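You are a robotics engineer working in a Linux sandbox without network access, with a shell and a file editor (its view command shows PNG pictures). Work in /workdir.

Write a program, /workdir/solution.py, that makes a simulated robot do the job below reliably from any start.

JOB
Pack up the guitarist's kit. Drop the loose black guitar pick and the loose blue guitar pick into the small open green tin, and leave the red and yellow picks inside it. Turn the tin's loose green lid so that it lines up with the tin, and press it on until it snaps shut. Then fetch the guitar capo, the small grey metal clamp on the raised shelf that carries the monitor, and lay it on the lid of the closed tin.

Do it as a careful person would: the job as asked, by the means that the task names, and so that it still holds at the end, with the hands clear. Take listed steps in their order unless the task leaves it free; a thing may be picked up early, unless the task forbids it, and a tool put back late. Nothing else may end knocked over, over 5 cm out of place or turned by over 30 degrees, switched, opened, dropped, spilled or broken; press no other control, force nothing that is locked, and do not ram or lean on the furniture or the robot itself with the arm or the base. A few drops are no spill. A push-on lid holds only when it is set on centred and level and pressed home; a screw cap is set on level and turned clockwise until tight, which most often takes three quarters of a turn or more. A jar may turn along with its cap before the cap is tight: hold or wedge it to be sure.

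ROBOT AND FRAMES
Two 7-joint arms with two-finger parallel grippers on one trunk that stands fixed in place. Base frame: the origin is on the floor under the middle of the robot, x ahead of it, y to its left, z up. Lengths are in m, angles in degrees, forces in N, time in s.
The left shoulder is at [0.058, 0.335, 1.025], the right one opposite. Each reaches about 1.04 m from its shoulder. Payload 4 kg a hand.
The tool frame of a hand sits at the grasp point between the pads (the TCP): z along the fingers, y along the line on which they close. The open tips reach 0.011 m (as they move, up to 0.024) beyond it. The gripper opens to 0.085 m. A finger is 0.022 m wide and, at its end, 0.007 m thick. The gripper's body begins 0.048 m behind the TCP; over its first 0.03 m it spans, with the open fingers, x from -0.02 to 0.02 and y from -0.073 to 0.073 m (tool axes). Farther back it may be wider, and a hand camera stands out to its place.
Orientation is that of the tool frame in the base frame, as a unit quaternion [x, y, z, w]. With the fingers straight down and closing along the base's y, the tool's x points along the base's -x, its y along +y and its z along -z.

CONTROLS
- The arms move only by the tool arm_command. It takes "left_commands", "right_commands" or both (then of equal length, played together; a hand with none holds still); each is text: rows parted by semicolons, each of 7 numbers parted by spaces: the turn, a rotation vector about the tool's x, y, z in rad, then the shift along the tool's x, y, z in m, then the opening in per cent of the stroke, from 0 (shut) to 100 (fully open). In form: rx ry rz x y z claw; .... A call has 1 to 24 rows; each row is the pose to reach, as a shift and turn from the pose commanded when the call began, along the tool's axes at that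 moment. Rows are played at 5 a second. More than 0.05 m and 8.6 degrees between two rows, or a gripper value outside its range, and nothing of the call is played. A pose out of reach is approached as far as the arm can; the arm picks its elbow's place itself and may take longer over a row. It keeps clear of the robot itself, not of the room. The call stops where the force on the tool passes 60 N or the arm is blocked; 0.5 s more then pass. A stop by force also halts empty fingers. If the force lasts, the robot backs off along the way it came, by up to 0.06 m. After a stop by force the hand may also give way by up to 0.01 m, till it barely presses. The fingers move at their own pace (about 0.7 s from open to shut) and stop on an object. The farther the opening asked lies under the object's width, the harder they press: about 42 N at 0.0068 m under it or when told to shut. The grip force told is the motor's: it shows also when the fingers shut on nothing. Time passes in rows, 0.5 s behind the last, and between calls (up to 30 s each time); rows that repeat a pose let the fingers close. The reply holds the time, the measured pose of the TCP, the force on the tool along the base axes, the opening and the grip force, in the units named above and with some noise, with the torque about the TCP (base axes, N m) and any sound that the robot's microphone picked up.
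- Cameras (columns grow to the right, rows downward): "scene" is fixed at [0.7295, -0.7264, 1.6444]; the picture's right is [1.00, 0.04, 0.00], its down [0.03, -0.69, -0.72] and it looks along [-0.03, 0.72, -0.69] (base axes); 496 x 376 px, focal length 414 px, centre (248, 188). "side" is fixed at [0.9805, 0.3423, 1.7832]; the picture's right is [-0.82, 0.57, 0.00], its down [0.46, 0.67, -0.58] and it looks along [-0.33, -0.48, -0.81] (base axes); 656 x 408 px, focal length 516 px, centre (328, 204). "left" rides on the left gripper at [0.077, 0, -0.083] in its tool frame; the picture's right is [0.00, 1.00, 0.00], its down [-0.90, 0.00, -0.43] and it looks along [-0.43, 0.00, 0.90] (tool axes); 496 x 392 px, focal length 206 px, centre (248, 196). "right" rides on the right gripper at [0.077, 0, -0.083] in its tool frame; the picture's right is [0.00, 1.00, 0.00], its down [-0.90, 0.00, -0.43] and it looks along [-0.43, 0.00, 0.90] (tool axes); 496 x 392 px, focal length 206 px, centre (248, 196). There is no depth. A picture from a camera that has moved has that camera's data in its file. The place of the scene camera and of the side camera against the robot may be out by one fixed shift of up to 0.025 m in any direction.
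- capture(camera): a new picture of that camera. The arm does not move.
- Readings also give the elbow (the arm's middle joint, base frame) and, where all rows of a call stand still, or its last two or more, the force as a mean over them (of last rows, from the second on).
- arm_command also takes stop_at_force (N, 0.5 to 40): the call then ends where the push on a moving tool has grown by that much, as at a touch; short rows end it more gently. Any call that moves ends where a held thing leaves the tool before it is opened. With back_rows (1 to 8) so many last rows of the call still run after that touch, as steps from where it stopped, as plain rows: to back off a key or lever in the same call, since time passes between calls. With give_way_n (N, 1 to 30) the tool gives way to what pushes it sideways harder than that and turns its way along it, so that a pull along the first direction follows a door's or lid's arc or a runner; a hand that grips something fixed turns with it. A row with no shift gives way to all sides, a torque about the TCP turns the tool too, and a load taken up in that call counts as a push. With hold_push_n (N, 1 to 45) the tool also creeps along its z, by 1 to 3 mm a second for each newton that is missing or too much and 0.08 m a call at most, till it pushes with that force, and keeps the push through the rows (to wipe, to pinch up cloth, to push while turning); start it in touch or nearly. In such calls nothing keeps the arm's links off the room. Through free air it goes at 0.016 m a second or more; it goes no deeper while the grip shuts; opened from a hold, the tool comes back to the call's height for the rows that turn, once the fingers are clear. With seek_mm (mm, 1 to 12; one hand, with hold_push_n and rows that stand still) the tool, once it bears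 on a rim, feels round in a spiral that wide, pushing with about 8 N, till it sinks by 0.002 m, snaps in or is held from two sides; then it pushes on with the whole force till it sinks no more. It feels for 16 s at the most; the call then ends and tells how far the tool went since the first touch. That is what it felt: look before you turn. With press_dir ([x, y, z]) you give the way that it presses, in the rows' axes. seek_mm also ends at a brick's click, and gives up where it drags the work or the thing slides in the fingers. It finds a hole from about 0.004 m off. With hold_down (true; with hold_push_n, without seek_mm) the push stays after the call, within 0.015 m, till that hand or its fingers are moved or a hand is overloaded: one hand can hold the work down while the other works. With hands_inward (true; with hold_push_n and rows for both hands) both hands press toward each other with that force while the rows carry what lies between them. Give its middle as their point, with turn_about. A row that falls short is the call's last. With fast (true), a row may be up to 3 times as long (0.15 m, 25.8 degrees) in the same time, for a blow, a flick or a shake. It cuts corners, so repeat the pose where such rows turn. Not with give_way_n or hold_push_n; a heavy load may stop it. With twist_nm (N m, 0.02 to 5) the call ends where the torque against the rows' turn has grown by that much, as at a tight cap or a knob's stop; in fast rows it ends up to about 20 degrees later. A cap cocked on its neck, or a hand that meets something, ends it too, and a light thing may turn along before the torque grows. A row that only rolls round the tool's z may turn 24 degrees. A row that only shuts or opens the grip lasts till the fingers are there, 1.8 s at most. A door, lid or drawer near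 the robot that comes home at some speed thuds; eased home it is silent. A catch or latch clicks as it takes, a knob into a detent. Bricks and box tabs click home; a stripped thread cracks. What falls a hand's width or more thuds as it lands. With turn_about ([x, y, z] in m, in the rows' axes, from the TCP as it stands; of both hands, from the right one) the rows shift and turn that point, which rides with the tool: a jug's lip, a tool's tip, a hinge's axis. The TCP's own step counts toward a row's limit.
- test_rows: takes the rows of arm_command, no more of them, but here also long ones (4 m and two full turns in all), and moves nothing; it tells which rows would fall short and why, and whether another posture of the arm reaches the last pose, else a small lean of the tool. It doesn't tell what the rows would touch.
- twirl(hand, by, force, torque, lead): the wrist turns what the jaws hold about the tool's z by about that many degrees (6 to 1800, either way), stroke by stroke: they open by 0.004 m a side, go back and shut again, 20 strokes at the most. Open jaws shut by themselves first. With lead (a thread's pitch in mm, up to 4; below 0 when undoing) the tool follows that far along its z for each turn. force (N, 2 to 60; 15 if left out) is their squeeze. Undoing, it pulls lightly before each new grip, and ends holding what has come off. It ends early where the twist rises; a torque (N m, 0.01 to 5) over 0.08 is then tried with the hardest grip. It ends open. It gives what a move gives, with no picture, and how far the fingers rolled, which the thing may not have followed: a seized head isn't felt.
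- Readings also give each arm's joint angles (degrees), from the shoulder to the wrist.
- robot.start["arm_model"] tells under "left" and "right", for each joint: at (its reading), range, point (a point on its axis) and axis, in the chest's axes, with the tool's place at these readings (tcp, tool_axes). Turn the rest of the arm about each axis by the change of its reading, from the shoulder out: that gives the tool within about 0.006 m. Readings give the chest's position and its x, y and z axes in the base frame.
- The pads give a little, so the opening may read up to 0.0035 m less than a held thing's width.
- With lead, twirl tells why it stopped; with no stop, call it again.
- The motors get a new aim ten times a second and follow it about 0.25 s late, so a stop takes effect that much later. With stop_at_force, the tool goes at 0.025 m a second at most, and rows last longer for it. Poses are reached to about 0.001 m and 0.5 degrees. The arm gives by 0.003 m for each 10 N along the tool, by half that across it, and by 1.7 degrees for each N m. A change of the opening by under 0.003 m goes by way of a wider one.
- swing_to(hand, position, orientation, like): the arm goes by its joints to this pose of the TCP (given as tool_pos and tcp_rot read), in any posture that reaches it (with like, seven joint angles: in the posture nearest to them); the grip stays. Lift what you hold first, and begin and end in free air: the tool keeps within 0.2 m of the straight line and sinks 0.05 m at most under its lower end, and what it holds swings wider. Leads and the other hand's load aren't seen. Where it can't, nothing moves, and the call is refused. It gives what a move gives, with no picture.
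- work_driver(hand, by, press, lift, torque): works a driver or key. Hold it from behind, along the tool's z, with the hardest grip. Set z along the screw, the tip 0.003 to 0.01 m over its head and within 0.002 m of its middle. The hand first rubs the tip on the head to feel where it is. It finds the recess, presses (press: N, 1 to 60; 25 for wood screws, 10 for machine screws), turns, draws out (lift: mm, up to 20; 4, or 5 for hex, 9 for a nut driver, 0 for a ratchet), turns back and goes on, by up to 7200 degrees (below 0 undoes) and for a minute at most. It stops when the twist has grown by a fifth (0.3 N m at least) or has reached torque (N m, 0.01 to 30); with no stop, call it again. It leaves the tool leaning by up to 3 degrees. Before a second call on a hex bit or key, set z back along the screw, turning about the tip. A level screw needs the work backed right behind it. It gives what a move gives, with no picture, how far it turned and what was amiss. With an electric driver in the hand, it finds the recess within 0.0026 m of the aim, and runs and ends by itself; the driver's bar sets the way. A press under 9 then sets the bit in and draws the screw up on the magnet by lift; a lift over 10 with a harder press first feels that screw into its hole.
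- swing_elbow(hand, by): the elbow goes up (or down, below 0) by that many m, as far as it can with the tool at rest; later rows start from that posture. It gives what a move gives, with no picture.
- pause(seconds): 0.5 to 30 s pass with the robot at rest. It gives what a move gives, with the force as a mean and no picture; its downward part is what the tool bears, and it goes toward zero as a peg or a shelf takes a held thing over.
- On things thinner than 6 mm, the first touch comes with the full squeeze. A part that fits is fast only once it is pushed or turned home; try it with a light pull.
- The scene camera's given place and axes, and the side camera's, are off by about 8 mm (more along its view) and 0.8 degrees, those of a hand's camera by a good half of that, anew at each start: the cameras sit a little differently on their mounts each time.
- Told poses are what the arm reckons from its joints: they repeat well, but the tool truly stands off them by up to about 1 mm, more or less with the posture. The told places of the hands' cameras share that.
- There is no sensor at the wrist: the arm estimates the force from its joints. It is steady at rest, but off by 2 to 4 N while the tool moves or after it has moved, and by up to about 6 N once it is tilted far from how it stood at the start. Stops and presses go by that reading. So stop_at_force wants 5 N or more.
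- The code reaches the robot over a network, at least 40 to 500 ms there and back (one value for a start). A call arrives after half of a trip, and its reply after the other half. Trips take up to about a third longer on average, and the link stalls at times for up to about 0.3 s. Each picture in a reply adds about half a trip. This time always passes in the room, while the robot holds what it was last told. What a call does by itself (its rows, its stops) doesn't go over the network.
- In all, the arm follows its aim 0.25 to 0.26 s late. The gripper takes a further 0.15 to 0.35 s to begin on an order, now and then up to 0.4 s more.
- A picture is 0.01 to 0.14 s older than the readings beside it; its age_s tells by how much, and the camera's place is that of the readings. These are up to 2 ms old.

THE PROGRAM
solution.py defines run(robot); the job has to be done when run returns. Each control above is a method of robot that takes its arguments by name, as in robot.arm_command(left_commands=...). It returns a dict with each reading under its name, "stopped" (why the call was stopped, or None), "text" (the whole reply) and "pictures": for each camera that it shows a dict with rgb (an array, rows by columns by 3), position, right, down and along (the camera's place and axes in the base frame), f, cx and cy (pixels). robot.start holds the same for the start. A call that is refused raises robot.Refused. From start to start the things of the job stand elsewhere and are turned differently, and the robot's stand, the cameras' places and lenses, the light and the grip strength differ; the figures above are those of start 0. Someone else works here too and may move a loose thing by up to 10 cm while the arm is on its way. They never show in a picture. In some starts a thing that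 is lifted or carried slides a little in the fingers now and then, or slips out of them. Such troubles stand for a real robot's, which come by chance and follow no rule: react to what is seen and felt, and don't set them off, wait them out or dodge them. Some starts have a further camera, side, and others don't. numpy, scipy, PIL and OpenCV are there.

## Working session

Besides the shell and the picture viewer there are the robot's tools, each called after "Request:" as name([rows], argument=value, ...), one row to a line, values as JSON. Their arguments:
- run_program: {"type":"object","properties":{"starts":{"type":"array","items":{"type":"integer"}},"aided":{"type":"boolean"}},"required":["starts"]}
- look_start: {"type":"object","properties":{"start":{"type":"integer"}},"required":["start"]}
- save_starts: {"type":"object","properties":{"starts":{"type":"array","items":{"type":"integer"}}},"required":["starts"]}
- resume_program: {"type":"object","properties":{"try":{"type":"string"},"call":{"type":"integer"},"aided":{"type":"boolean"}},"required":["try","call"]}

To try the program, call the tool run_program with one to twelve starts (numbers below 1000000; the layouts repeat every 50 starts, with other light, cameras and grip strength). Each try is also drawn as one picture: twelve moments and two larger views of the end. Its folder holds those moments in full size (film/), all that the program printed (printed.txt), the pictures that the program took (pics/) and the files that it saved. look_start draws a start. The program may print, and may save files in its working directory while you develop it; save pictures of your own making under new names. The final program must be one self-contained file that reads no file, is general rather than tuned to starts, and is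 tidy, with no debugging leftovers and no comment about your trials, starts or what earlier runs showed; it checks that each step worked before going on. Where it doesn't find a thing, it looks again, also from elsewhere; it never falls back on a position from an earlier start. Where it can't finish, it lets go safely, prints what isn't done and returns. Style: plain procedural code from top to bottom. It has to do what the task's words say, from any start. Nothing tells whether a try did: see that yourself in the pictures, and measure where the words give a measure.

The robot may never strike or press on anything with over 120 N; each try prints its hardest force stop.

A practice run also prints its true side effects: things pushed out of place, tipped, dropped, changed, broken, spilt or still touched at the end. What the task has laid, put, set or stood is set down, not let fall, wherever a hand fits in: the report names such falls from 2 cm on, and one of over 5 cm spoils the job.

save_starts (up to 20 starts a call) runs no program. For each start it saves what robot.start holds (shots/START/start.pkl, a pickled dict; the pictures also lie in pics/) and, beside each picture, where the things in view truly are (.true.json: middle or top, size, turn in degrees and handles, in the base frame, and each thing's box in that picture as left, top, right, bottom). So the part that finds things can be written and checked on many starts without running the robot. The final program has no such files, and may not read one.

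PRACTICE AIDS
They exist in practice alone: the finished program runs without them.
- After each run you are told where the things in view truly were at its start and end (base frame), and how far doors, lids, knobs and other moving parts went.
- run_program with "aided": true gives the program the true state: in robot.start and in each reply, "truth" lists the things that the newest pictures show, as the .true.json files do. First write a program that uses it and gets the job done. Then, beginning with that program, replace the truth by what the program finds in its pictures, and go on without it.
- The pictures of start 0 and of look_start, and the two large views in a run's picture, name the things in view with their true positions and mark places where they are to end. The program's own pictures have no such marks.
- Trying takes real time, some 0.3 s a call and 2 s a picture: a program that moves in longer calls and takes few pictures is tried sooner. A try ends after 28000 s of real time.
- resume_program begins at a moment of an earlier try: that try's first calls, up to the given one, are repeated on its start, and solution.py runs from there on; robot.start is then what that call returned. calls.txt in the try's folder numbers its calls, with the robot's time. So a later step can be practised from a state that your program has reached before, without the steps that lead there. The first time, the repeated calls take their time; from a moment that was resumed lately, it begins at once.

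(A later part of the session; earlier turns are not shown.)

Request:
run_program(starts=[706,730,735,736,737,739,740,741,744,745,746,747])

```text
start 706: the program ran to its end; ended at 226 s after 115 calls; force stops 0; side effects: none; picture: runs/092_start706/film.png
truly, at the start (base frame, m): guitar pick middle [0.646, -0.012, 0.821], turned -169.0 degrees; pick tin middle [0.684, 0.073, 0.83], turned -24.0 degrees; guitar pick middle [0.756, 0.315, 0.821], turned -25.0 degrees; guitar capo middle [0.988, -0.308, 0.987], turned -93.0 degrees; tin lid middle [0.63, 0.2, 0.824], turned -90.0 degrees
truly, at the end (base frame, m): guitar pick middle [0.687, 0.076, 0.826], turned -23.0 degrees; pick tin middle [0.69, 0.076, 0.83], turned -23.0 degrees; guitar pick middle [0.688, 0.075, 0.827], turned -21.0 degrees; guitar capo middle [0.69, 0.08, 0.852], turned -69.0 degrees; tin lid middle [0.69, 0.076, 0.838], turned -23.0 degrees; gel wrist rest middle [0.596, -0.61, 0.828]; pop filter middle [0.378, -0.865, 1.02], turned to -0.0 degrees (shut 0.0, open -60.0); forward arrow key middle [0.71, -0.44, 0.827], slid to -0.0 (shut 0.0, open 0.002); down arrow key middle [0.71, -0.421, 0.827], slid to -0.0 (shut 0.0, open 0.002); back arrow key middle [0.71, -0.403, 0.827], slid to -0.0 (shut 0.0, open 0.002); second ctrl key middle [0.71, -0.376, 0.827], slid to -0.0 (shut 0.0, open 0.002); second fn key middle [0.71, -0.353, 0.827], slid to -0.0 (shut 0.0, open 0.002); up arrow key middle [0.728, -0.421, 0.827], slid to -0.0 (shut 0.0, open 0.002); menu key middle [0.71, -0.332, 0.827], slid to -0.0 (shut 0.0, open 0.002); second shift key middle [0.728, -0.364, 0.827], slid to -0.0 (shut 0.0, open 0.002); second alt key middle [0.71, -0.309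, 0.827], slid to -0.0 (shut 0.0, open 0.002)
truly, parts that move: forward arrow key slides from 0 (shut) to 2 (open) mm: -0 at the start, -0 to -0 on the way, -0 at the end; down arrow key slides from 0 (shut) to 2 (open) mm: -0 at the start, -0 to -0 on the way, -0 at the end; back arrow key slides from 0 (shut) to 2 (open) mm: -0 at the start, -0 to -0 on the way, -0 at the end; keypad dot key slides from 0 (shut) to 2 (open) mm: -0 at the start, -0 to -0 on the way, -0 at the end; second ctrl key slides from 0 (shut) to 2 (open) mm: -0 at the start, -0 to -0 on the way, -0 at the end; second fn key slides from 0 (shut) to 2 (open) mm: -0 at the start, -0 to -0 on the way, -0 at the end; pop filter turns from 0 (shut) to -60 (open) degrees: -0 at the start, -0 to -0 on the way, -0 at the end; keypad enter key slides from 0 (shut) to 2 (open) mm: -0 at the start, -0 to -0 on the way, -0 at the end
Done.

start 730: the program ran to its end; ended at 184 s after 100 calls; force stops 0; side effects: none; picture: runs/092_start730/film.png
truly, at the start (base frame, m): guitar pick middle [0.744, -0.029, 0.821], turned 117.0 degrees; pick tin middle [0.608, 0.032, 0.83], turned 16.0 degrees; guitar pick middle [0.747, 0.155, 0.821], turned 62.0 degrees; guitar capo middle [0.988, -0.308, 0.987], turned -93.0 degrees; tin lid middle [0.63, 0.2, 0.824], turned -90.0 degrees; guitar pick middle [0.614, 0.016, 0.825], turned 106.0 degrees; guitar pick middle [0.605, 0.051, 0.825], turned 106.0 degrees
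truly, at the end (base frame, m): guitar pick middle [0.618, 0.031, 0.825], turned 152.0 degrees; pick tin middle [0.617, 0.032, 0.83], turned 16.0 degrees; guitar pick middle [0.62, 0.03, 0.827], turned -29.0 degrees; guitar capo middle [0.62, 0.038, 0.853], turned -69.0 degrees; tin lid middle [0.618, 0.032, 0.839], turned -164.0 degrees; gel wrist rest middle [0.596, -0.61, 0.828]; pop filter middle [0.378, -0.865, 1.02], turned to -0.0 degrees (shut 0.0, open -60.0); keypad zero key middle [0.71, -0.472, 0.827], slid to -0.0 (shut 0.0, open 0.002); forward arrow key middle [0.71, -0.44, 0.827], slid to -0.0 (shut 0.0, open 0.002); keypad dot key middle [0.71, -0.499, 0.827], slid to -0.0 (shut 0.0, open 0.002); down arrow key middle [0.71, -0.421, 0.827], slid to -0.0 (shut 0.0, open 0.002); back arrow key middle [0.71, -0.403, 0.827], slid to -0.0 (shut 0.0, open 0.002); second ctrl key middle [0.71, -0.376, 0.827], slid to -0.0 (shut 0.0, open 0.002); keypad enter key middle [0.719, -0.517, 0.827], slid to -0.0 (shut 0.0, open 0.002); second fn key middle [0.71, -0.353, 0.827], slid to -0.0 (shut 0.0, open 0.002); keypad one key middle [0.728, -0.462, 0.827], slid to -0.0 (shut 0.0, open 0.002)
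truly, parts that move: forward arrow key slides from 0 (shut) to 2 (open) mm: -0 at the start, -0 to -0 on the way, -0 at the end; keypad zero key slides from 0 (shut) to 2 (open) mm: -0 at the start, -0 to -0 on the way, -0 at the end; down arrow key slides from 0 (shut) to 2 (open) mm: -0 at the start, -0 to -0 on the way, -0 at the end; back arrow key slides from 0 (shut) to 2 (open) mm: -0 at the start, -0 to -0 on the way, -0 at the end; keypad dot key slides from 0 (shut) to 2 (open) mm: -0 at the start, -0 to -0 on the way, -0 at the end; second ctrl key slides from 0 (shut) to 2 (open) mm: -0 at the start, -0 to -0 on the way, -0 at the end; second fn key slides from 0 (shut) to 2 (open) mm: -0 at the start, -0 to -0 on the way, -0 at the end; keypad enter key slides from 0 (shut) to 2 (open) mm: -0 at the start, -0 to -0 on the way, -0 at the end
Done.

start 735: the program ran to its end; ended at 299 s after 154 calls; force stops 0; side effects: none; picture: runs/092_start735/film.png
truly, at the start (base frame, m): guitar pick middle [0.695, 0.057, 0.821], turned 4.0 degrees; pick tin middle [0.539, -0.049, 0.83], turned -67.0 degrees; guitar pick middle [0.845, 0.132, 0.821], turned 106.0 degrees; guitar capo middle [0.988, -0.308, 0.987], turned -93.0 degrees; tin lid middle [0.63, 0.2, 0.824], turned -90.0 degrees; guitar pick middle [0.524, -0.057, 0.825], turned 23.0 degrees; guitar pick middle [0.557, -0.043, 0.825], turned 23.0 degrees
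truly, at the end (base frame, m): guitar pick middle [0.544, -0.049, 0.826], turned -39.0 degrees; pick tin middle [0.544, -0.05, 0.83], turned -67.0 degrees; guitar pick middle [0.543, -0.048, 0.827], turned 141.0 degrees; guitar capo middle [0.544, -0.047, 0.853], turned -49.0 degrees; tin lid middle [0.544, -0.05, 0.839], turned -67.0 degrees; gel wrist rest middle [0.596, -0.61, 0.828]; keypad zero key middle [0.71, -0.472, 0.827], slid to -0.0 (shut 0.0, open 0.002); forward arrow key middle [0.71, -0.44, 0.827], slid to -0.0 (shut 0.0, open 0.002); pop filter middle [0.378, -0.865, 1.02], turned to -0.0 degrees (shut 0.0, open -60.0); down arrow key middle [0.71, -0.421, 0.827], slid to -0.0 (shut 0.0, open 0.002); keypad dot key middle [0.71, -0.499, 0.827], slid to -0.0 (shut 0.0, open 0.002); back arrow key middle [0.71, -0.403, 0.827], slid to -0.0 (shut 0.0, open 0.002); second ctrl key middle [0.71, -0.376, 0.827], slid to -0.0 (shut 0.0, open 0.002); keypad enter key middle [0.719, -0.517, 0.827], slid to -0.0 (shut 0.0, open 0.002); second fn key middle [0.71, -0.353, 0.827], slid to -0.0 (shut 0.0, open 0.002); keypad one key middle [0.728, -0.462, 0.827], slid to -0.0 (shut 0.0, open 0.002)
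truly, parts that move: forward arrow key slides from 0 (shut) to 2 (open) mm: -0 at the start, -0 to -0 on the way, -0 at the end; keypad zero key slides from 0 (shut) to 2 (open) mm: -0 at the start, -0 to -0 on the way, -0 at the end; down arrow key slides from 0 (shut) to 2 (open) mm: -0 at the start, -0 to -0 on the way, -0 at the end; back arrow key slides from 0 (shut) to 2 (open) mm: -0 at the start, -0 to -0 on the way, -0 at the end; keypad dot key slides from 0 (shut) to 2 (open) mm: -0 at the start, -0 to -0 on the way, -0 at the end; second ctrl key slides from 0 (shut) to 2 (open) mm: -0 at the start, -0 to -0 on the way, -0 at the end; pop filter turns from 0 (shut) to -60 (open) degrees: -0 at the start, -0 to -0 on the way, -0 at the end; second fn key slides from 0 (shut) to 2 (open) mm: -0 at the start, -0 to -0 on the way, -0 at the end
Done.

start 736: the program ran to its end; ended at 178 s after 99 calls; force stops 0; side effects: none; picture: runs/092_start736/film.png
truly, at the start (base frame, m): guitar pick middle [0.617, 0.154, 0.821], turned -124.0 degrees; pick tin middle [0.771, 0.192, 0.83], turned 101.0 degrees; guitar pick middle [0.646, 0.321, 0.821], turned -31.0 degrees; guitar capo middle [0.988, -0.258, 0.987], turned -93.0 degrees; tin lid middle [0.63, 0.25, 0.824], turned -90.0 degrees
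truly, at the end (base frame, m): guitar pick middle [0.776, 0.188, 0.825], turned -145.0 degrees; pick tin middle [0.776, 0.188, 0.83], turned 100.0 degrees; guitar pick middle [0.774, 0.188, 0.826], turned -12.0 degrees; guitar capo middle [0.775, 0.191, 0.852], turned -39.0 degrees; tin lid middle [0.776, 0.188, 0.838], turned -80.0 degrees; gel wrist rest middle [0.596, -0.56, 0.828]; pop filter middle [0.378, -0.815, 1.02], turned to -0.0 degrees (shut 0.0, open -60.0); keypad zero key middle [0.71, -0.422, 0.827], slid to -0.0 (shut 0.0, open 0.002); keypad enter key middle [0.719, -0.467, 0.827], slid to -0.0 (shut 0.0, open 0.002); second ctrl key middle [0.71, -0.326, 0.827], slid to -0.0 (shut 0.0, open 0.002); second fn key middle [0.71, -0.303, 0.827], slid to -0.0 (shut 0.0, open 0.002); instant print middle [0.825, 0.522, 0.981], turned -86.0 degrees; menu key middle [0.71, -0.282, 0.827], slid to -0.0 (shut 0.0, open 0.002)
truly, parts that move: pop filter turns from 0 (shut) to -60 (open) degrees: -0 at the start, -0 to -0 on the way, -0 at the end; keypad zero key slides from 0 (shut) to 2 (open) mm: -0 at the start, -0 to -0 on the way, -0 at the end; forward arrow key slides from 0 (shut) to 2 (open) mm: -0 at the start, -0 to -0 on the way, -0 at the end; down arrow key slides from 0 (shut) to 2 (open) mm: -0 at the start, -0 to -0 on the way, -0 at the end; keypad enter key slides from 0 (shut) to 2 (open) mm: -0 at the start, -0 to -0 on the way, -0 at the end; back arrow key slides from 0 (shut) to 2 (open) mm: -0 at the start, -0 to -0 on the way, -0 at the end; keypad two key slides from 0 (shut) to 2 (open) mm: -0 at the start, -0 to -0 on the way, -0 at the end; keypad one key slides from 0 (shut) to 2 (open) mm: -0 at the start, -0 to -0 on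 the way, -0 at the end
Done.

start 737: the program ran to its end; ended at 417 s after 215 calls; force stops 0; side effects: none; picture: runs/092_start737/film.png
truly, at the start (base frame, m): guitar pick middle [0.617, -0.018, 0.821], turned -63.0 degrees; pick tin middle [0.673, 0.106, 0.83], turned -13.0 degrees; guitar pick middle [0.649, -0.048, 0.821], turned 160.0 degrees; guitar capo middle [0.988, -0.308, 0.987], turned -93.0 degrees; tin lid middle [0.63, 0.2, 0.824], turned -90.0 degrees; guitar pick middle [0.679, 0.124, 0.825], turned 77.0 degrees; guitar pick middle [0.671, 0.089, 0.825], turned 77.0 degrees
truly, at the end (base frame, m): guitar pick middle [0.698, 0.109, 0.826], turned -22.0 degrees; pick tin middle [0.699, 0.111, 0.83], turned -13.0 degrees; guitar pick middle [0.7, 0.109, 0.827], turned 159.0 degrees; guitar capo middle [0.702, 0.116, 0.852], turned -69.0 degrees; tin lid middle [0.699, 0.111, 0.838], turned 167.0 degrees; gel wrist rest middle [0.596, -0.61, 0.828]; keypad zero key middle [0.71, -0.472, 0.827], slid to -0.0 (shut 0.0, open 0.002); pop filter middle [0.378, -0.865, 1.02], turned to -0.0 degrees (shut 0.0, open -60.0); second ctrl key middle [0.71, -0.376, 0.827], slid to -0.0 (shut 0.0, open 0.002); keypad enter key middle [0.719, -0.517, 0.827], slid to -0.0 (shut 0.0, open 0.002); menu key middle [0.71, -0.332, 0.827], slid to -0.0 (shut 0.0, open 0.002); second shift key middle [0.728, -0.364, 0.827], slid to -0.0 (shut 0.0, open 0.002); second alt key middle [0.71, -0.309, 0.827], slid to -0.0 (shut 0.0, open 0.002); instant print middle [0.825, 0.472, 0.981], turned -86.0 degrees; slash key middle [0.728, -0.33, 0.827], slid to -0.0 (shut 0.0, open 0.002); enter key middle [0.746, -0.369, 0.827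], slid to -0.0 (shut 0.0, open 0.002)
truly, parts that move: forward arrow key slides from 0 (shut) to 2 (open) mm: -0 at the start, -0 to -0 on the way, -0 at the end; keypad zero key slides from 0 (shut) to 2 (open) mm: -0 at the start, -0 to -0 on the way, -0 at the end; down arrow key slides from 0 (shut) to 2 (open) mm: -0 at the start, -0 to -0 on the way, -0 at the end; back arrow key slides from 0 (shut) to 2 (open) mm: -0 at the start, -0 to -0 on the way, -0 at the end; keypad dot key slides from 0 (shut) to 2 (open) mm: -0 at the start, -0 to -0 on the way, -0 at the end; second ctrl key slides from 0 (shut) to 2 (open) mm: -0 at the start, -0 to -0 on the way, -0 at the end; pop filter turns from 0 (shut) to -60 (open) degrees: -0 at the start, -0 to -0 on the way, -0 at the end; second fn key slides from 0 (shut) to 2 (open) mm: -0 at the start, -0 to -0 on the way, -0 at the end
Done.

start 739: the program ran to its end; ended at 323 s after 189 calls; force stops 0; side effects: none; picture: runs/092_start739/film.png
truly, at the start (base frame, m): guitar pick middle [0.67, 0.067, 0.821], turned -158.0 degrees; pick tin middle [0.569, 0.003, 0.83], turned -33.0 degrees; guitar pick middle [0.873, 0.112, 0.821], turned 80.0 degrees; guitar capo middle [0.988, -0.308, 0.987], turned -93.0 degrees; tin lid middle [0.63, 0.2, 0.824], turned -90.0 degrees; guitar pick middle [0.561, -0.012, 0.825], turned 57.0 degrees; guitar pick middle [0.581, 0.018, 0.825], turned 57.0 degrees
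truly, at the end (base frame, m): guitar pick middle [0.58, 0.003, 0.826], turned -148.0 degrees; pick tin middle [0.578, 0.002, 0.83], turned -34.0 degrees; guitar pick middle [0.578, 0.002, 0.827], turned -34.0 degrees; guitar capo middle [0.58, 0.002, 0.852], turned -69.0 degrees; tin lid middle [0.578, 0.002, 0.838], turned -34.0 degrees; gel wrist rest middle [0.596, -0.609, 0.828]; keypad zero key middle [0.71, -0.471, 0.827], slid to -0.0 (shut 0.0, open 0.002); pop filter middle [0.378, -0.865, 1.02], turned to -0.0 degrees (shut 0.0, open -60.0); second ctrl key middle [0.71, -0.375, 0.827], slid to -0.0 (shut 0.0, open 0.002); keypad enter key middle [0.719, -0.517, 0.827], slid to -0.0 (shut 0.0, open 0.002); second fn key middle [0.71, -0.353, 0.827], slid to -0.0 (shut 0.0, open 0.002); menu key middle [0.71, -0.332, 0.827], slid to -0.0 (shut 0.0, open 0.002); second shift key middle [0.728, -0.364, 0.827], slid to -0.0 (shut 0.0, open 0.002); second alt key middle [0.71, -0.309, 0.827], slid to -0.0 (shut 0.0, open 0.002); instant print middle [0.825, 0.472, 0.981], turned -86.0 degrees; slash key middle [0.728, -0.33, 0.827], slid to -0.0 (shut 0.0, open 0.002)
truly, parts that move: forward arrow key slides from 0 (shut) to 2 (open) mm: -0 at the start, -0 to -0 on the way, -0 at the end; keypad zero key slides from 0 (shut) to 2 (open) mm: -0 at the start, -0 to -0 on the way, -0 at the end; back arrow key slides from 0 (shut) to 2 (open) mm: -0 at the start, -0 to -0 on the way, -0 at the end; keypad dot key slides from 0 (shut) to 2 (open) mm: -0 at the start, -0 to -0 on the way, -0 at the end; second ctrl key slides from 0 (shut) to 2 (open) mm: -0 at the start, -0 to -0 on the way, -0 at the end; second fn key slides from 0 (shut) to 2 (open) mm: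 -0 at the start, -0 to -0 on the way, -0 at the end; pop filter turns from 0 (shut) to -60 (open) degrees: -0 at the start, -0 to -0 on the way, -0 at the end; keypad enter key slides from 0 (shut) to 2 (open) mm: -0 at the start, -0 to -0 on the way, -0 at the end
Done.

start 740: the program ran to its end; ended at 298 s after 139 calls; force stops 0; side effects: none; picture: runs/092_start740/film.png
truly, at the start (base frame, m): guitar pick middle [0.521, -0.133, 0.821], turned 3.0 degrees; pick tin middle [0.756, 0.096, 0.83], turned -8.0 degrees; guitar pick middle [0.713, 0.232, 0.821], turned 165.0 degrees; guitar capo middle [0.988, -0.358, 0.987], turned -93.0 degrees; tin lid middle [0.63, 0.15, 0.824], turned -90.0 degrees
truly, at the end (base frame, m): guitar pick middle [0.779, 0.108, 0.825], turned 31.0 degrees; pick tin middle [0.778, 0.108, 0.83], turned -9.0 degrees; guitar pick middle [0.777, 0.107, 0.826], turned 161.0 degrees; guitar capo middle [0.779, 0.112, 0.853], turned -69.0 degrees; tin lid middle [0.778, 0.108, 0.839], turned -9.0 degrees; gel wrist rest middle [0.596, -0.66, 0.828]; keypad zero key middle [0.71, -0.522, 0.827], slid to -0.0 (shut 0.0, open 0.002); second alt key middle [0.71, -0.359, 0.827], slid to -0.0 (shut 0.0, open 0.002); second shift key middle [0.728, -0.414, 0.827], slid to -0.0 (shut 0.0, open 0.002); keypad enter key middle [0.719, -0.567, 0.827], slid to -0.0 (shut 0.0, open 0.002); comma key middle [0.728, -0.343, 0.827], slid to -0.0 (shut 0.0, open 0.002); instant print middle [0.825, 0.422, 0.981], turned -86.0 degrees; enter key middle [0.746, -0.419, 0.827], slid to -0.0 (shut 0.0, open 0.002); space key middle [0.71, -0.293, 0.827], slid to -0.0 (shut 0.0, open 0.002); letter m key middle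 [0.728, -0.325, 0.827], slid to -0.0 (shut 0.0, open 0.002)
truly, parts that move: second ctrl key slides from 0 (shut) to 2 (open) mm: -0 at the start, -0 to -0 on the way, -0 at the end; menu key slides from 0 (shut) to 2 (open) mm: -0 at the start, -0 to -0 on the way, -0 at the end; keypad zero key slides from 0 (shut) to 2 (open) mm: -0 at the start, -0 to -0 on the way, -0 at the end; second alt key slides from 0 (shut) to 2 (open) mm: -0 at the start, -0 to -0 on the way, -0 at the end; keypad dot key slides from 0 (shut) to 2 (open) mm: -0 at the start, -0 to -0 on the way, -0 at the end; second shift key slides from 0 (shut) to 2 (open) mm: -0 at the start, -0 to -0 on the way, -0 at the end; keypad one key slides from 0 (shut) to 2 (open) mm: -0 at the start, -0 to -0 on the way, -0 at the end; keypad two key slides from 0 (shut) to 2 (open) mm: -0 at the start, -0 to -0 on the way, -0 at the end
Done.

start 741: the program ran to its end; ended at 272 s after 136 calls; force stops 0; side effects: none; picture: runs/092_start741/film.png
truly, at the start (base frame, m): guitar pick middle [0.645, 0.016, 0.821], turned 151.0 degrees; pick tin middle [0.626, 0.319, 0.83], turned 137.0 degrees; guitar pick middle [0.835, -0.022, 0.821], turned 148.0 degrees; guitar capo middle [0.988, -0.308, 0.987], turned -93.0 degrees; tin lid middle [0.63, 0.2, 0.824], turned -90.0 degrees; guitar pick middle [0.612, 0.306, 0.825], turned -133.0 degrees; guitar pick middle [0.636, 0.333, 0.825], turned -133.0 degrees
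truly, at the end (base frame, m): guitar pick middle [0.634, 0.321, 0.825], turned 179.0 degrees; pick tin middle [0.635, 0.319, 0.83], turned 137.0 degrees; guitar pick middle [0.636, 0.319, 0.826], turned 178.0 degrees; guitar capo middle [0.633, 0.318, 0.852], turned -30.0 degrees; tin lid middle [0.635, 0.319, 0.838], turned -43.0 degrees; gel wrist rest middle [0.596, -0.61, 0.828]; guitar pick middle [0.62, 0.307, 0.825], turned -133.0 degrees; guitar pick middle [0.645, 0.333, 0.825], turned -133.0 degrees; pop filter middle [0.378, -0.865, 1.02], turned to -0.0 degrees (shut 0.0, open -60.0); keypad zero key middle [0.71, -0.472, 0.827], slid to -0.0 (shut 0.0, open 0.002); forward arrow key middle [0.71, -0.44, 0.827], slid to -0.0 (shut 0.0, open 0.002); down arrow key middle [0.71, -0.421, 0.827], slid to -0.0 (shut 0.0, open 0.002); keypad dot key middle [0.71, -0.499, 0.827], slid to -0.0 (shut 0.0, open 0.002); back arrow key middle [0.71, -0.403, 0.827], slid to -0.0 (shut 0.0, open 0.002); second ctrl key middle [0.71, -0.376, 0.827], slid to -0.0 (shut 0.0, open 0.002); keypad enter key middle [0.719, -0.517, 0.827], slid to -0.0 (shut 0.0, open 0.002)
truly, parts that move: forward arrow key slides from 0 (shut) to 2 (open) mm: -0 at the start, -0 to -0 on the way, -0 at the end; down arrow key slides from 0 (shut) to 2 (open) mm: -0 at the start, -0 to -0 on the way, -0 at the end; keypad zero key slides from 0 (shut) to 2 (open) mm: -0 at the start, -0 to -0 on the way, -0 at the end; back arrow key slides from 0 (shut) to 2 (open) mm: -0 at the start, -0 to -0 on the way, -0 at the end; second ctrl key slides from 0 (shut) to 2 (open) mm: -0 at the start, -0 to -0 on the way, -0 at the end; second fn key slides from 0 (shut) to 2 (open) mm: -0 at the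 start, -0 to -0 on the way, -0 at the end; pop filter turns from 0 (shut) to -60 (open) degrees: -0 at the start, -0 to -0 on the way, -0 at the end; keypad enter key slides from 0 (shut) to 2 (open) mm: -0 at the start, -0 to -0 on the way, -0 at the end
Done.

start 744: the program ran to its end; ended at 183 s after 93 calls; force stops 0; side effects: none; picture: runs/092_start744/film.png
truly, at the start (base frame, m): guitar pick middle [0.565, -0.113, 0.821], turned 60.0 degrees; pick tin middle [0.692, -0.092, 0.83], turned 39.0 degrees; guitar pick middle [0.57, -0.071, 0.821], turned 106.0 degrees; guitar capo middle [0.988, -0.358, 0.987], turned -93.0 degrees; tin lid middle [0.63, 0.15, 0.824], turned -90.0 degrees
truly, at the end (base frame, m): guitar pick middle [0.701, -0.093, 0.826], turned 21.0 degrees; pick tin middle [0.699, -0.092, 0.83], turned 39.0 degrees; guitar pick middle [0.699, -0.092, 0.827], turned 147.0 degrees; guitar capo middle [0.7, -0.088, 0.853], turned -59.0 degrees; tin lid middle [0.699, -0.092, 0.839], turned -141.0 degrees; gel wrist rest middle [0.596, -0.66, 0.828]; second fn key middle [0.71, -0.403, 0.827], slid to -0.0 (shut 0.0, open 0.002); menu key middle [0.71, -0.382, 0.827], slid to -0.0 (shut 0.0, open 0.002); second alt key middle [0.71, -0.359, 0.827], slid to -0.0 (shut 0.0, open 0.002); second shift key middle [0.728, -0.414, 0.827], slid to -0.0 (shut 0.0, open 0.002); slash key middle [0.728, -0.38, 0.827], slid to -0.0 (shut 0.0, open 0.002); dot key middle [0.728, -0.361, 0.827], slid to -0.0 (shut 0.0, open 0.002); comma key middle [0.728, -0.343, 0.827], slid to -0.0 (shut 0.0, open 0.002); enter key middle [0.746, -0.419, 0.827], slid to -0.0 (shut 0.0, open 0.002); instant print middle [0.825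, 0.422, 0.981], turned -86.0 degrees; space key middle [0.71, -0.293, 0.827], slid to -0.0 (shut 0.0, open 0.002)
truly, parts that move: second ctrl key slides from 0 (shut) to 2 (open) mm: -0 at the start, -0 to -0 on the way, -0 at the end; second fn key slides from 0 (shut) to 2 (open) mm: -0 at the start, -0 to -0 on the way, -0 at the end; menu key slides from 0 (shut) to 2 (open) mm: -0 at the start, -0 to -0 on the way, -0 at the end; keypad zero key slides from 0 (shut) to 2 (open) mm: -0 at the start, -0 to -0 on the way, -0 at the end; second alt key slides from 0 (shut) to 2 (open) mm: -0 at the start, -0 to -0 on the way, -0 at the end; second shift key slides from 0 (shut) to 2 (open) mm: -0 at the start, -0 to -0 on the way, -0 at the end; keypad one key slides from 0 (shut) to 2 (open) mm: -0 at the start, -0 to -0 on the way, -0 at the end; slash key slides from 0 (shut) to 2 (open) mm: -0 at the start, -0 to -0 on the way, -0 at the end
Done.

start 745: the program ran to its end; ended at 390 s after 207 calls; force stops 0; side effects: none; picture: runs/092_start745/film.png
truly, at the start (base frame, m): guitar pick middle [0.698, -0.025, 0.821], turned -154.0 degrees; pick tin middle [0.627, -0.075, 0.83], turned 95.0 degrees; guitar pick middle [0.595, 0.366, 0.821], turned 68.0 degrees; guitar capo middle [0.988, -0.308, 0.987], turned -93.0 degrees; tin lid middle [0.63, 0.2, 0.824], turned -90.0 degrees
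truly, at the end (base frame, m): guitar pick middle [0.629, -0.076, 0.826], turned -156.0 degrees; pick tin middle [0.63, -0.077, 0.83], turned 96.0 degrees; guitar capo middle [0.627, -0.072, 0.852], turned -50.0 degrees; tin lid middle [0.63, -0.077, 0.838], turned -84.0 degrees; gel wrist rest middle [0.596, -0.61, 0.828]; keypad zero key middle [0.71, -0.472, 0.827], slid to -0.0 (shut 0.0, open 0.002); forward arrow key middle [0.71, -0.44, 0.827], slid to -0.0 (shut 0.0, open 0.002); pop filter middle [0.378, -0.865, 1.02], turned to -0.0 degrees (shut 0.0, open -60.0); down arrow key middle [0.71, -0.421, 0.827], slid to -0.0 (shut 0.0, open 0.002); back arrow key middle [0.71, -0.403, 0.827], slid to -0.0 (shut 0.0, open 0.002); second ctrl key middle [0.71, -0.376, 0.827], slid to -0.0 (shut 0.0, open 0.002); second fn key middle [0.71, -0.353, 0.827], slid to -0.0 (shut 0.0, open 0.002); up arrow key middle [0.728, -0.421, 0.827], slid to -0.0 (shut 0.0, open 0.002); menu key middle [0.71, -0.332, 0.827], slid to -0.0 (shut 0.0, open 0.002); second shift key middle [0.728, -0.364, 0.827], slid to -0.0 (shut 0.0, open 0.002); second alt key middle [0.71, -0.309, 0.827], slid to -0.0 (shut 0.0, open 0.002)
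truly, parts that move: forward arrow key slides from 0 (shut) to 2 (open) mm: -0 at the start, -0 to -0 on the way, -0 at the end; down arrow key slides from 0 (shut) to 2 (open) mm: -0 at the start, -0 to -0 on the way, -0 at the end; keypad zero key slides from 0 (shut) to 2 (open) mm: -0 at the start, -0 to -0 on the way, -0 at the end; back arrow key slides from 0 (shut) to 2 (open) mm: -0 at the start, -0 to -0 on the way, -0 at the end; second ctrl key slides from 0 (shut) to 2 (open) mm: -0 at the start, -0 to -0 on the way, -0 at the end; second fn key slides from 0 (shut) to 2 (open) mm: -0 at the start, -0 to -0 on the way, -0 at the end; pop filter turns from 0 (shut) to -60 (open) degrees: -0 at the start, -0 to -0 on the way, -0 at the end; keypad enter key slides from 0 (shut) to 2 (open) mm: -0 at the start, -0 to -0 on the way, -0 at the end
Done.

start 746: the program ran to its end; ended at 168 s after 94 calls; force stops 0; side effects: none; picture: runs/092_start746/film.png
truly, at the start (base frame, m): guitar pick middle [0.765, 0.148, 0.821], turned -98.0 degrees; pick tin middle [0.537, 0.115, 0.83], turned -118.0 degrees; guitar pick middle [0.735, 0.37, 0.821], turned 153.0 degrees; guitar capo middle [0.988, -0.258, 0.987], turned -93.0 degrees; tin lid middle [0.63, 0.25, 0.824], turned -90.0 degrees; guitar pick middle [0.521, 0.121, 0.825], turned -28.0 degrees; guitar pick middle [0.553, 0.104, 0.825], turned -28.0 degrees
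truly, at the end (base frame, m): guitar pick middle [0.536, 0.115, 0.825], turned -71.0 degrees; pick tin middle [0.544, 0.117, 0.83], turned -118.0 degrees; guitar pick middle [0.543, 0.117, 0.826], turned 155.0 degrees; guitar capo middle [0.543, 0.123, 0.853], turned -39.0 degrees; tin lid middle [0.544, 0.117, 0.839], turned -118.0 degrees; gel wrist rest middle [0.596, -0.56, 0.828]; pop filter middle [0.378, -0.815, 1.02], turned to -0.0 degrees (shut 0.0, open -60.0); keypad zero key middle [0.71, -0.422, 0.827], slid to -0.0 (shut 0.0, open 0.002); keypad enter key middle [0.719, -0.467, 0.827], slid to -0.0 (shut 0.0, open 0.002); down arrow key middle [0.71, -0.371, 0.827], slid to -0.0 (shut 0.0, open 0.002); back arrow key middle [0.71, -0.353, 0.827], slid to -0.0 (shut 0.0, open 0.002); second ctrl key middle [0.71, -0.326, 0.827], slid to -0.0 (shut 0.0, open 0.002); up arrow key middle [0.728, -0.371, 0.827], slid to -0.0 (shut 0.0, open 0.002); second fn key middle [0.71, -0.303, 0.827], slid to -0.0 (shut 0.0, open 0.002); instant print middle [0.825, 0.522, 0.981], turned -86.0 degrees; menu key middle [0.71, -0.282, 0.827], slid to -0.0 (shut 0.0, open 0.002)
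truly, parts that move: pop filter turns from 0 (shut) to -60 (open) degrees: -0 at the start, -0 to -0 on the way, -0 at the end; keypad dot key slides from 0 (shut) to 2 (open) mm: -0 at the start, -0 to -0 on the way, -0 at the end; keypad zero key slides from 0 (shut) to 2 (open) mm: -0 at the start, -0 to -0 on the way, -0 at the end; forward arrow key slides from 0 (shut) to 2 (open) mm: -0 at the start, -0 to -0 on the way, -0 at the end; down arrow key slides from 0 (shut) to 2 (open) mm: -0 at the start, -0 to -0 on the way, -0 at the end; keypad enter key slides from 0 (shut) to 2 (open) mm: -0 at the start, -0 to -0 on the way, -0 at the end; back arrow key slides from 0 (shut) to 2 (open) mm: -0 at the start, -0 to -0 on the way, -0 at the end; keypad three key slides from 0 (shut) to 2 (open) mm: -0 at the start, -0 to -0 on the way, -0 at the end
Done.

start 747: the program ran to its end; ended at 221 s after 110 calls; force stops 0; side effects: none; picture: runs/092_start747/film.png
truly, at the start (base frame, m): guitar pick middle [0.775, -0.057, 0.821], turned -10.0 degrees; pick tin middle [0.657, 0.026, 0.83], turned -44.0 degrees; guitar pick middle [0.843, 0.092, 0.821], turned 174.0 degrees; guitar capo middle [0.988, -0.308, 0.987], turned -93.0 degrees; tin lid middle [0.63, 0.2, 0.824], turned -90.0 degrees; guitar pick middle [0.646, 0.012, 0.825], turned 46.0 degrees
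truly, at the end (base frame, m): guitar pick middle [0.665, 0.026, 0.826], turned 29.0 degrees; pick tin middle [0.664, 0.026, 0.83], turned -43.0 degrees; guitar pick middle [0.664, 0.027, 0.827], turned 154.0 degrees; guitar capo middle [0.667, 0.029, 0.853], turned -69.0 degrees; tin lid middle [0.665, 0.026, 0.839], turned -43.0 degrees; gel wrist rest middle [0.596, -0.61, 0.828]; pop filter middle [0.378, -0.865, 1.02], turned to -0.0 degrees (shut 0.0, open -60.0); keypad zero key middle [0.71, -0.472, 0.827], slid to -0.0 (shut 0.0, open 0.002); second ctrl key middle [0.71, -0.376, 0.827], slid to -0.0 (shut 0.0, open 0.002); second fn key middle [0.71, -0.353, 0.827], slid to -0.0 (shut 0.0, open 0.002); menu key middle [0.71, -0.332, 0.827], slid to -0.0 (shut 0.0, open 0.002); second shift key middle [0.728, -0.364, 0.827], slid to -0.0 (shut 0.0, open 0.002); instant print middle [0.825, 0.472, 0.981], turned -86.0 degrees; second alt key middle [0.71, -0.309, 0.827], slid to -0.0 (shut 0.0, open 0.002); slash key middle [0.728, -0.33, 0.827], slid to -0.0 (shut 0.0, open 0.002)
truly, parts that move: forward arrow key slides from 0 (shut) to 2 (open) mm: -0 at the start, -0 to -0 on the way, -0 at the end; keypad zero key slides from 0 (shut) to 2 (open) mm: -0 at the start, -0 to -0 on the way, -0 at the end; down arrow key slides from 0 (shut) to 2 (open) mm: -0 at the start, -0 to -0 on the way, -0 at the end; back arrow key slides from 0 (shut) to 2 (open) mm: -0 at the start, -0 to -0 on the way, -0 at the end; keypad dot key slides from 0 (shut) to 2 (open) mm: -0 at the start, -0 to -0 on the way, -0 at the end; second ctrl key slides from 0 (shut) to 2 (open) mm: -0 at the start, -0 to -0 on the way, -0 at the end; pop filter turns from 0 (shut)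 to -60 (open) degrees: -0 at the start, -0 to -0 on the way, -0 at the end; second fn key slides from 0 (shut) to 2 (open) mm: -0 at the start, -0 to -0 on the way, -0 at the end
Done.
```

```bash
cd /workdir && ls runs/092_start745 runs/092_start745/pics | head -80; cat t55.py; python3 t55.py runs/092_start745 v/a.png
```

```text
runs/092_start745:
calls.txt
film
film.png
pics
printed.txt
solution.py

runs/092_start745/pics:
000_left.json
000_left.png
000_right.json
000_right.png
000_scene.json
000_scene.png
000_side.json
000_side.png
007_left.json
007_left.png
009_left.json
009_left.png
011_left.json
011_left.png
015_right.json
015_right.png
018_right.json
018_right.png
020_right.json
020_right.png
024_right.json
024_right.png
033_right.json
033_right.png
040_right.json
040_right.png
044_right.json
044_right.png
054_right.json
054_right.png
057_right.json
057_right.png
064_right.json
064_right.png
071_left.json
071_left.png
075_left.json
075_left.png
084_left.json
084_left.png
098_left.json
098_left.png
103_right.json
103_right.png
105_right.json
105_right.png
114_right.json
114_right.png
117_right.json
117_right.png
119_right.json
119_right.png
121_right.json
121_right.png
125_right.json
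125_right.png
134_right.json
134_right.png
138_right.json
138_right.png
153_right.json
153_right.png
156_right.json
156_right.png
163_left.json
163_left.png
171_left.json
171_left.png
173_left.json
173_left.png
180_left.json
import sys,glob,os,cv2,numpy as np
d=sys.argv[1]; fs=[f for f in sorted(glob.glob(f'runs/{d}/pics/*.png')) if not os.path.basename(f).startswith('000')][6:]
t=[]
for f in fs:
    im=cv2.imread(f); im=(255*(im/255.)**0.7).astype(np.uint8)[20:330,70:426]; im=cv2.resize(im,(250,218),interpolation=cv2.INTER_AREA)
    cv2.putText(im,os.path.basename(f)[:-4],(3,14),0,0.5,(0,255,255),1); t.append(im)
while len(t)%6: t.append(np.zeros_like(t[0]))
cv2.imwrite(sys.argv[2] if len(sys.argv)>2 else 'v/a.png',np.vstack([np.hstack(t[i:i+6]) for i in range(0,len(t),6)]))Traceback (most recent call last):
  File "/workdir/t55.py", line 8, in <module>
    cv2.imwrite(sys.argv[2] if len(sys.argv)>2 else 'v/a.png',np.vstack([np.hstack(t[i:i+6]) for i in range(0,len(t),6)]))
                                                              ~~~~~~~~~^^^^^^^^^^^^^^^^^^^^^^^^^^^^^^^^^^^^^^^^^^^^^^^^^^
    return _nx.concatenate(arrs, 0, dtype=dtype, casting=casting)
           ~~~~~~~~~~~~~~~^^^^^^^^^^^^^^^^^^^^^^^^^^^^^^^^^^^^^^^
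ValueError: need at least one array to concatenate
```

View /workdir/runs/092_start745/film.png

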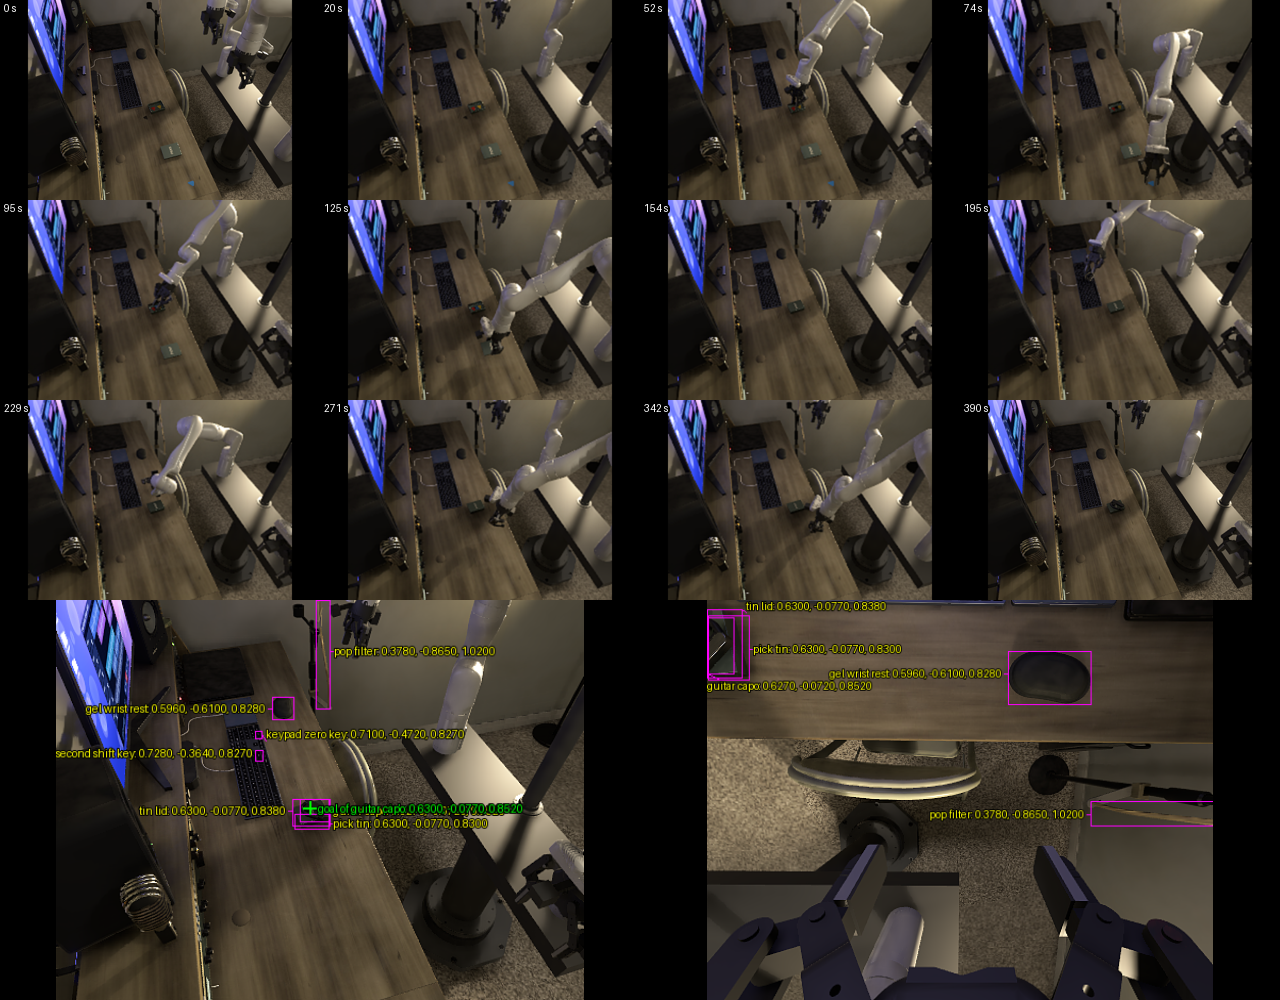

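```bash
cd /workdir && python3 t55.py 092_start745 v/a.png; cat runs/092_start745/calls.txt | sed -n 55,210p | cut -c1-60 | paste - - - | column -t | head -60
```

```text
bash: column: command not found
```

View /workdir/v/a.png

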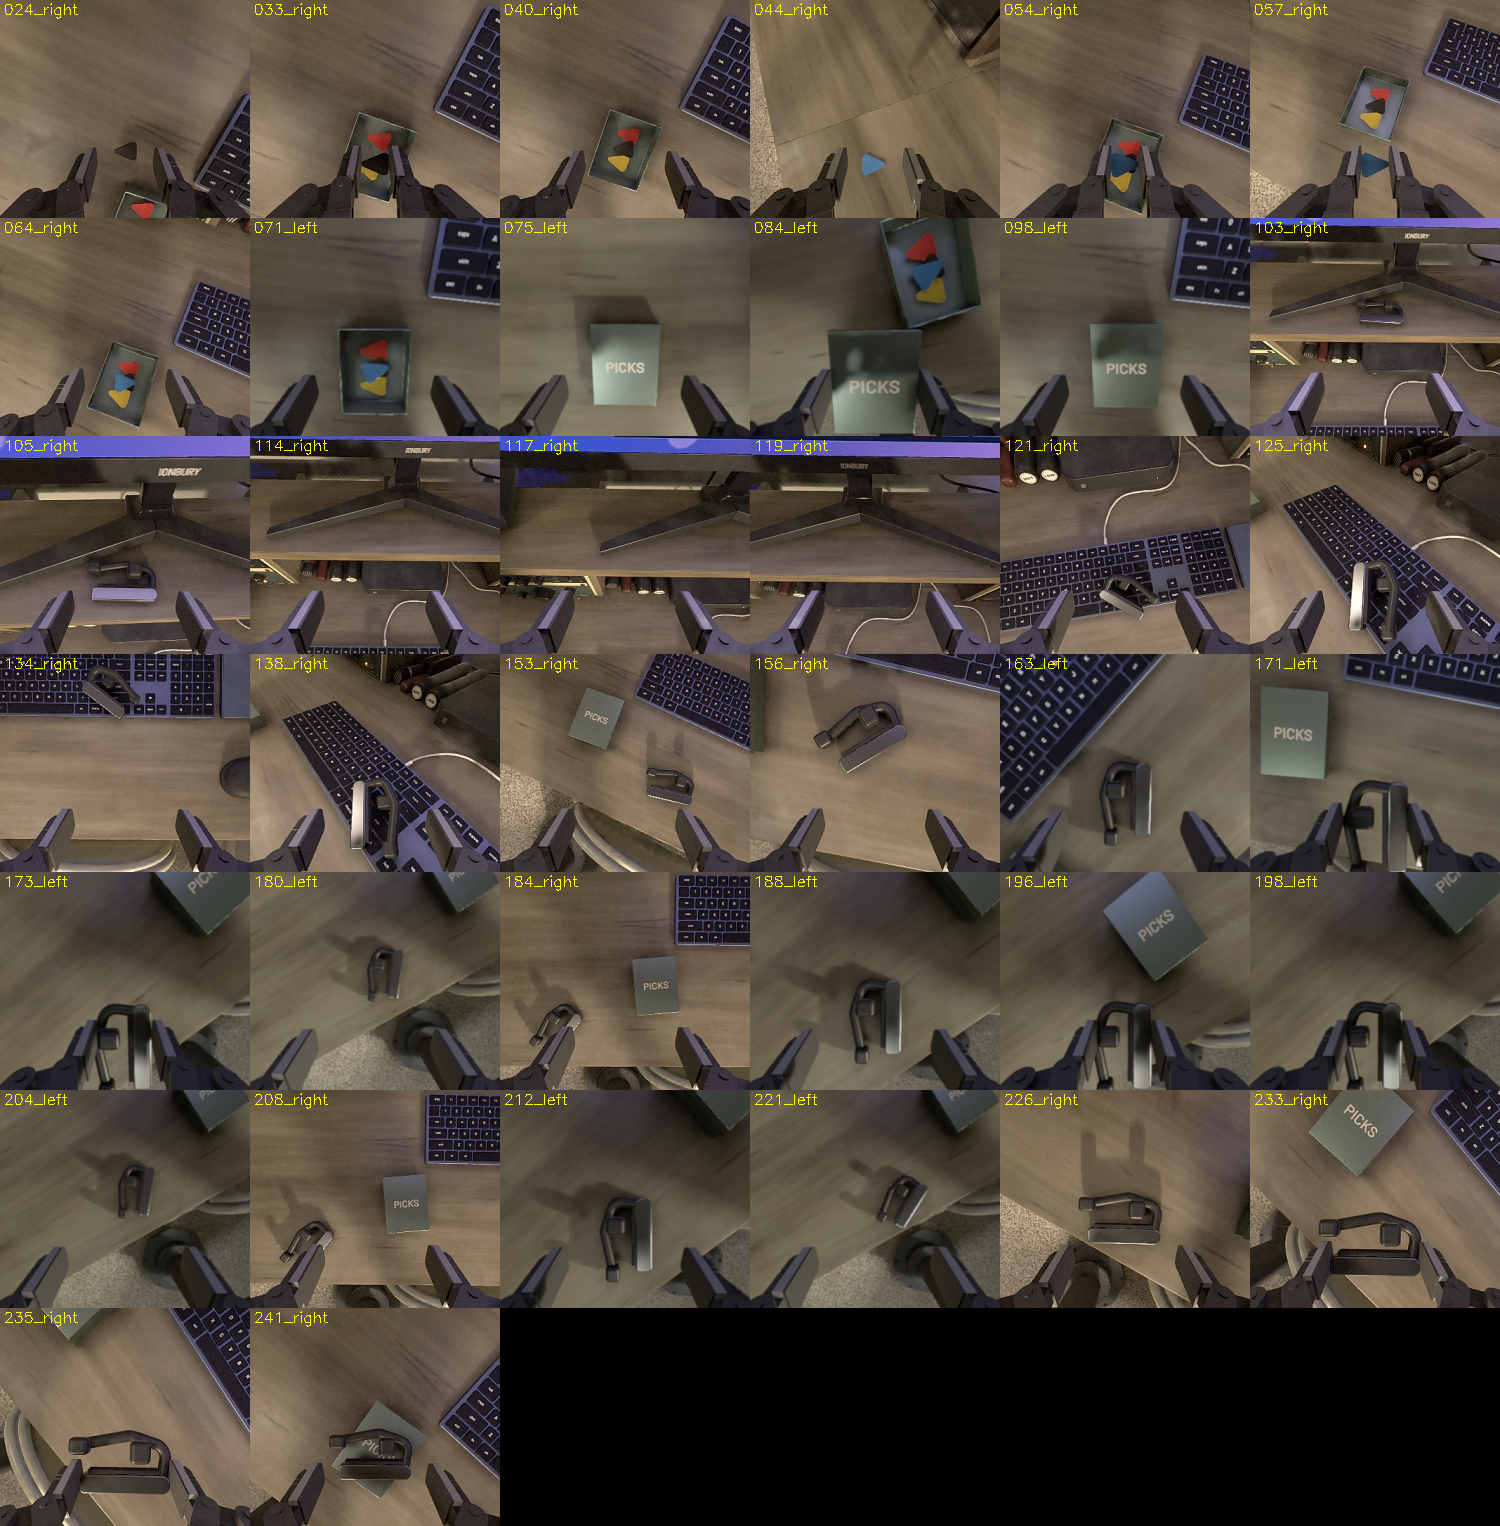

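```bash
cd /workdir && sed -n 100,245p runs/092_start745/calls.txt | cut -c1-110; cat t57.py | head -40; cat runs/092_start745/pics/171_left.json
```

```text
100 184.2 s arm_command
101 185.2 s arm_command
102 185.4 s capture
103 188.0 s arm_command
104 190.2 s arm_command
105 192.1 s arm_command
106 193.5 s arm_command
107 195.2 s arm_command
108 196.8 s arm_command
109 199.6 s arm_command
110 199.8 s capture
111 205.9 s arm_command
112 207.0 s arm_command
113 207.1 s capture
114 209.8 s arm_command
115 212.1 s arm_command
116 214.1 s arm_command
117 215.6 s arm_command
118 217.2 s arm_command
119 219.5 s arm_command
120 223.5 s arm_command
121 226.0 s arm_command
122 227.8 s arm_command
123 229.0 s arm_command
124 229.8 s arm_command
125 233.7 s arm_command
126 233.8 s capture
127 238.1 s arm_command
128 239.1 s arm_command
129 239.2 s capture
130 241.6 s arm_command
131 244.1 s arm_command
132 247.2 s swing_to
133 252.4 s arm_command
134 254.2 s arm_command
135 254.3 s capture
136 256.7 s arm_command
137 258.9 s arm_command
138 260.8 s arm_command
139 262.2 s arm_command
140 263.4 s arm_command
141 266.0 s arm_command
142 266.1 s capture
143 269.4 s arm_command
144 269.5 s capture
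145 271.2 s arm_command
146 275.3 s arm_command
147 276.6 s arm_command
148 277.4 s arm_command
149 278.9 s arm_command
150 279.0 s capture
151 283.6 s arm_command
152 287.1 s arm_command
153 287.2 s capture
154 291.4 s arm_command
155 294.6 s arm_command
156 295.6 s arm_command
157 295.8 s capture
158 297.6 s arm_command
159 299.8 s arm_command
160 301.8 s arm_command
161 303.3 s arm_command
162 304.5 s arm_command
163 306.2 s arm_command
164 306.3 s capture
165 308.4 s arm_command
166 308.5 s capture
167 310.3 s arm_command
168 314.4 s arm_command
169 316.0 s arm_command
170 316.9 s arm_command
171 318.3 s arm_command
172 318.5 s capture
173 323.6 s arm_command
174 327.3 s arm_command
175 327.4 s capture
176 332.3 s arm_command
177 336.1 s arm_command
178 337.9 s arm_command
179 338.1 s capture
180 340.0 s arm_command
181 342.2 s arm_command
182 344.1 s arm_command
183 345.5 s arm_command
184 347.1 s arm_command
185 348.4 s arm_command
186 349.8 s arm_command
187 349.9 s capture
188 356.2 s arm_command
189 360.6 s arm_command
190 362.4 s arm_command
191 362.5 s capture
192 365.2 s arm_command
193 367.5 s arm_command
194 369.3 s arm_command
195 370.7 s arm_command
196 372.0 s arm_command
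197 374.9 s arm_command
198 375.1 s capture
199 377.0 s arm_command
200 377.1 s capture
201 379.9 s arm_command
202 382.8 s arm_command
203 384.0 s arm_command
204 384.9 s arm_command
205 385.0 s capture
206 387.2 s arm_command
207 390.4 s arm_command
import pickle,glob,sys,os,numpy as np,importlib.util
os.chdir('/tmp'); sp=importlib.util.spec_from_file_location('s','/workdir/solution.py'); S=importlib.util.module_from_spec(sp); sp.loader.exec_module(S); os.chdir('/workdir')
n=0
for d in sorted(glob.glob('runs/'+sys.argv[1])):
    try: L=pickle.load(open(d+'/log.pkl','rb'))
    except Exception: continue
    after=False
    for i,e in enumerate(L):
        if e['tag'] in('stow_pick','landing'): after=True
        elif e['tag']!='lookouts': after=False
        if not after or 'tin' not in e['places']: continue
        v=S.corrected(S.make_view(e['pic'],e['pose'],e['gap']),e['mount'],e['cast'])
        S.state.update(places=dict(e['places']),keyboard=[],loose=[],cover='lid',lid_handled=False)
        S.note([v]); n+=1
        for name in('black','blue'):
            p=S.seen_on_rim(v,name); t=S.state['places']['tin']
            if p is not None: print(d,i,e['tag'],name,p,S.TIN[:2]/2-abs(S.level_axes(t[3])@(p-t)[:2]),flush=True)
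print(n,'views')
{"position": [0.6137, -0.1628, 0.9995], "right": [0.1775, -0.9841, -0.0017], "down": [-0.9793, -0.1768, 0.0993], "along": [-0.098, -0.0159, -0.9951], "f": 205.6, "cx": 248.0, "cy": 196.0, "age_s": 0.099}
```

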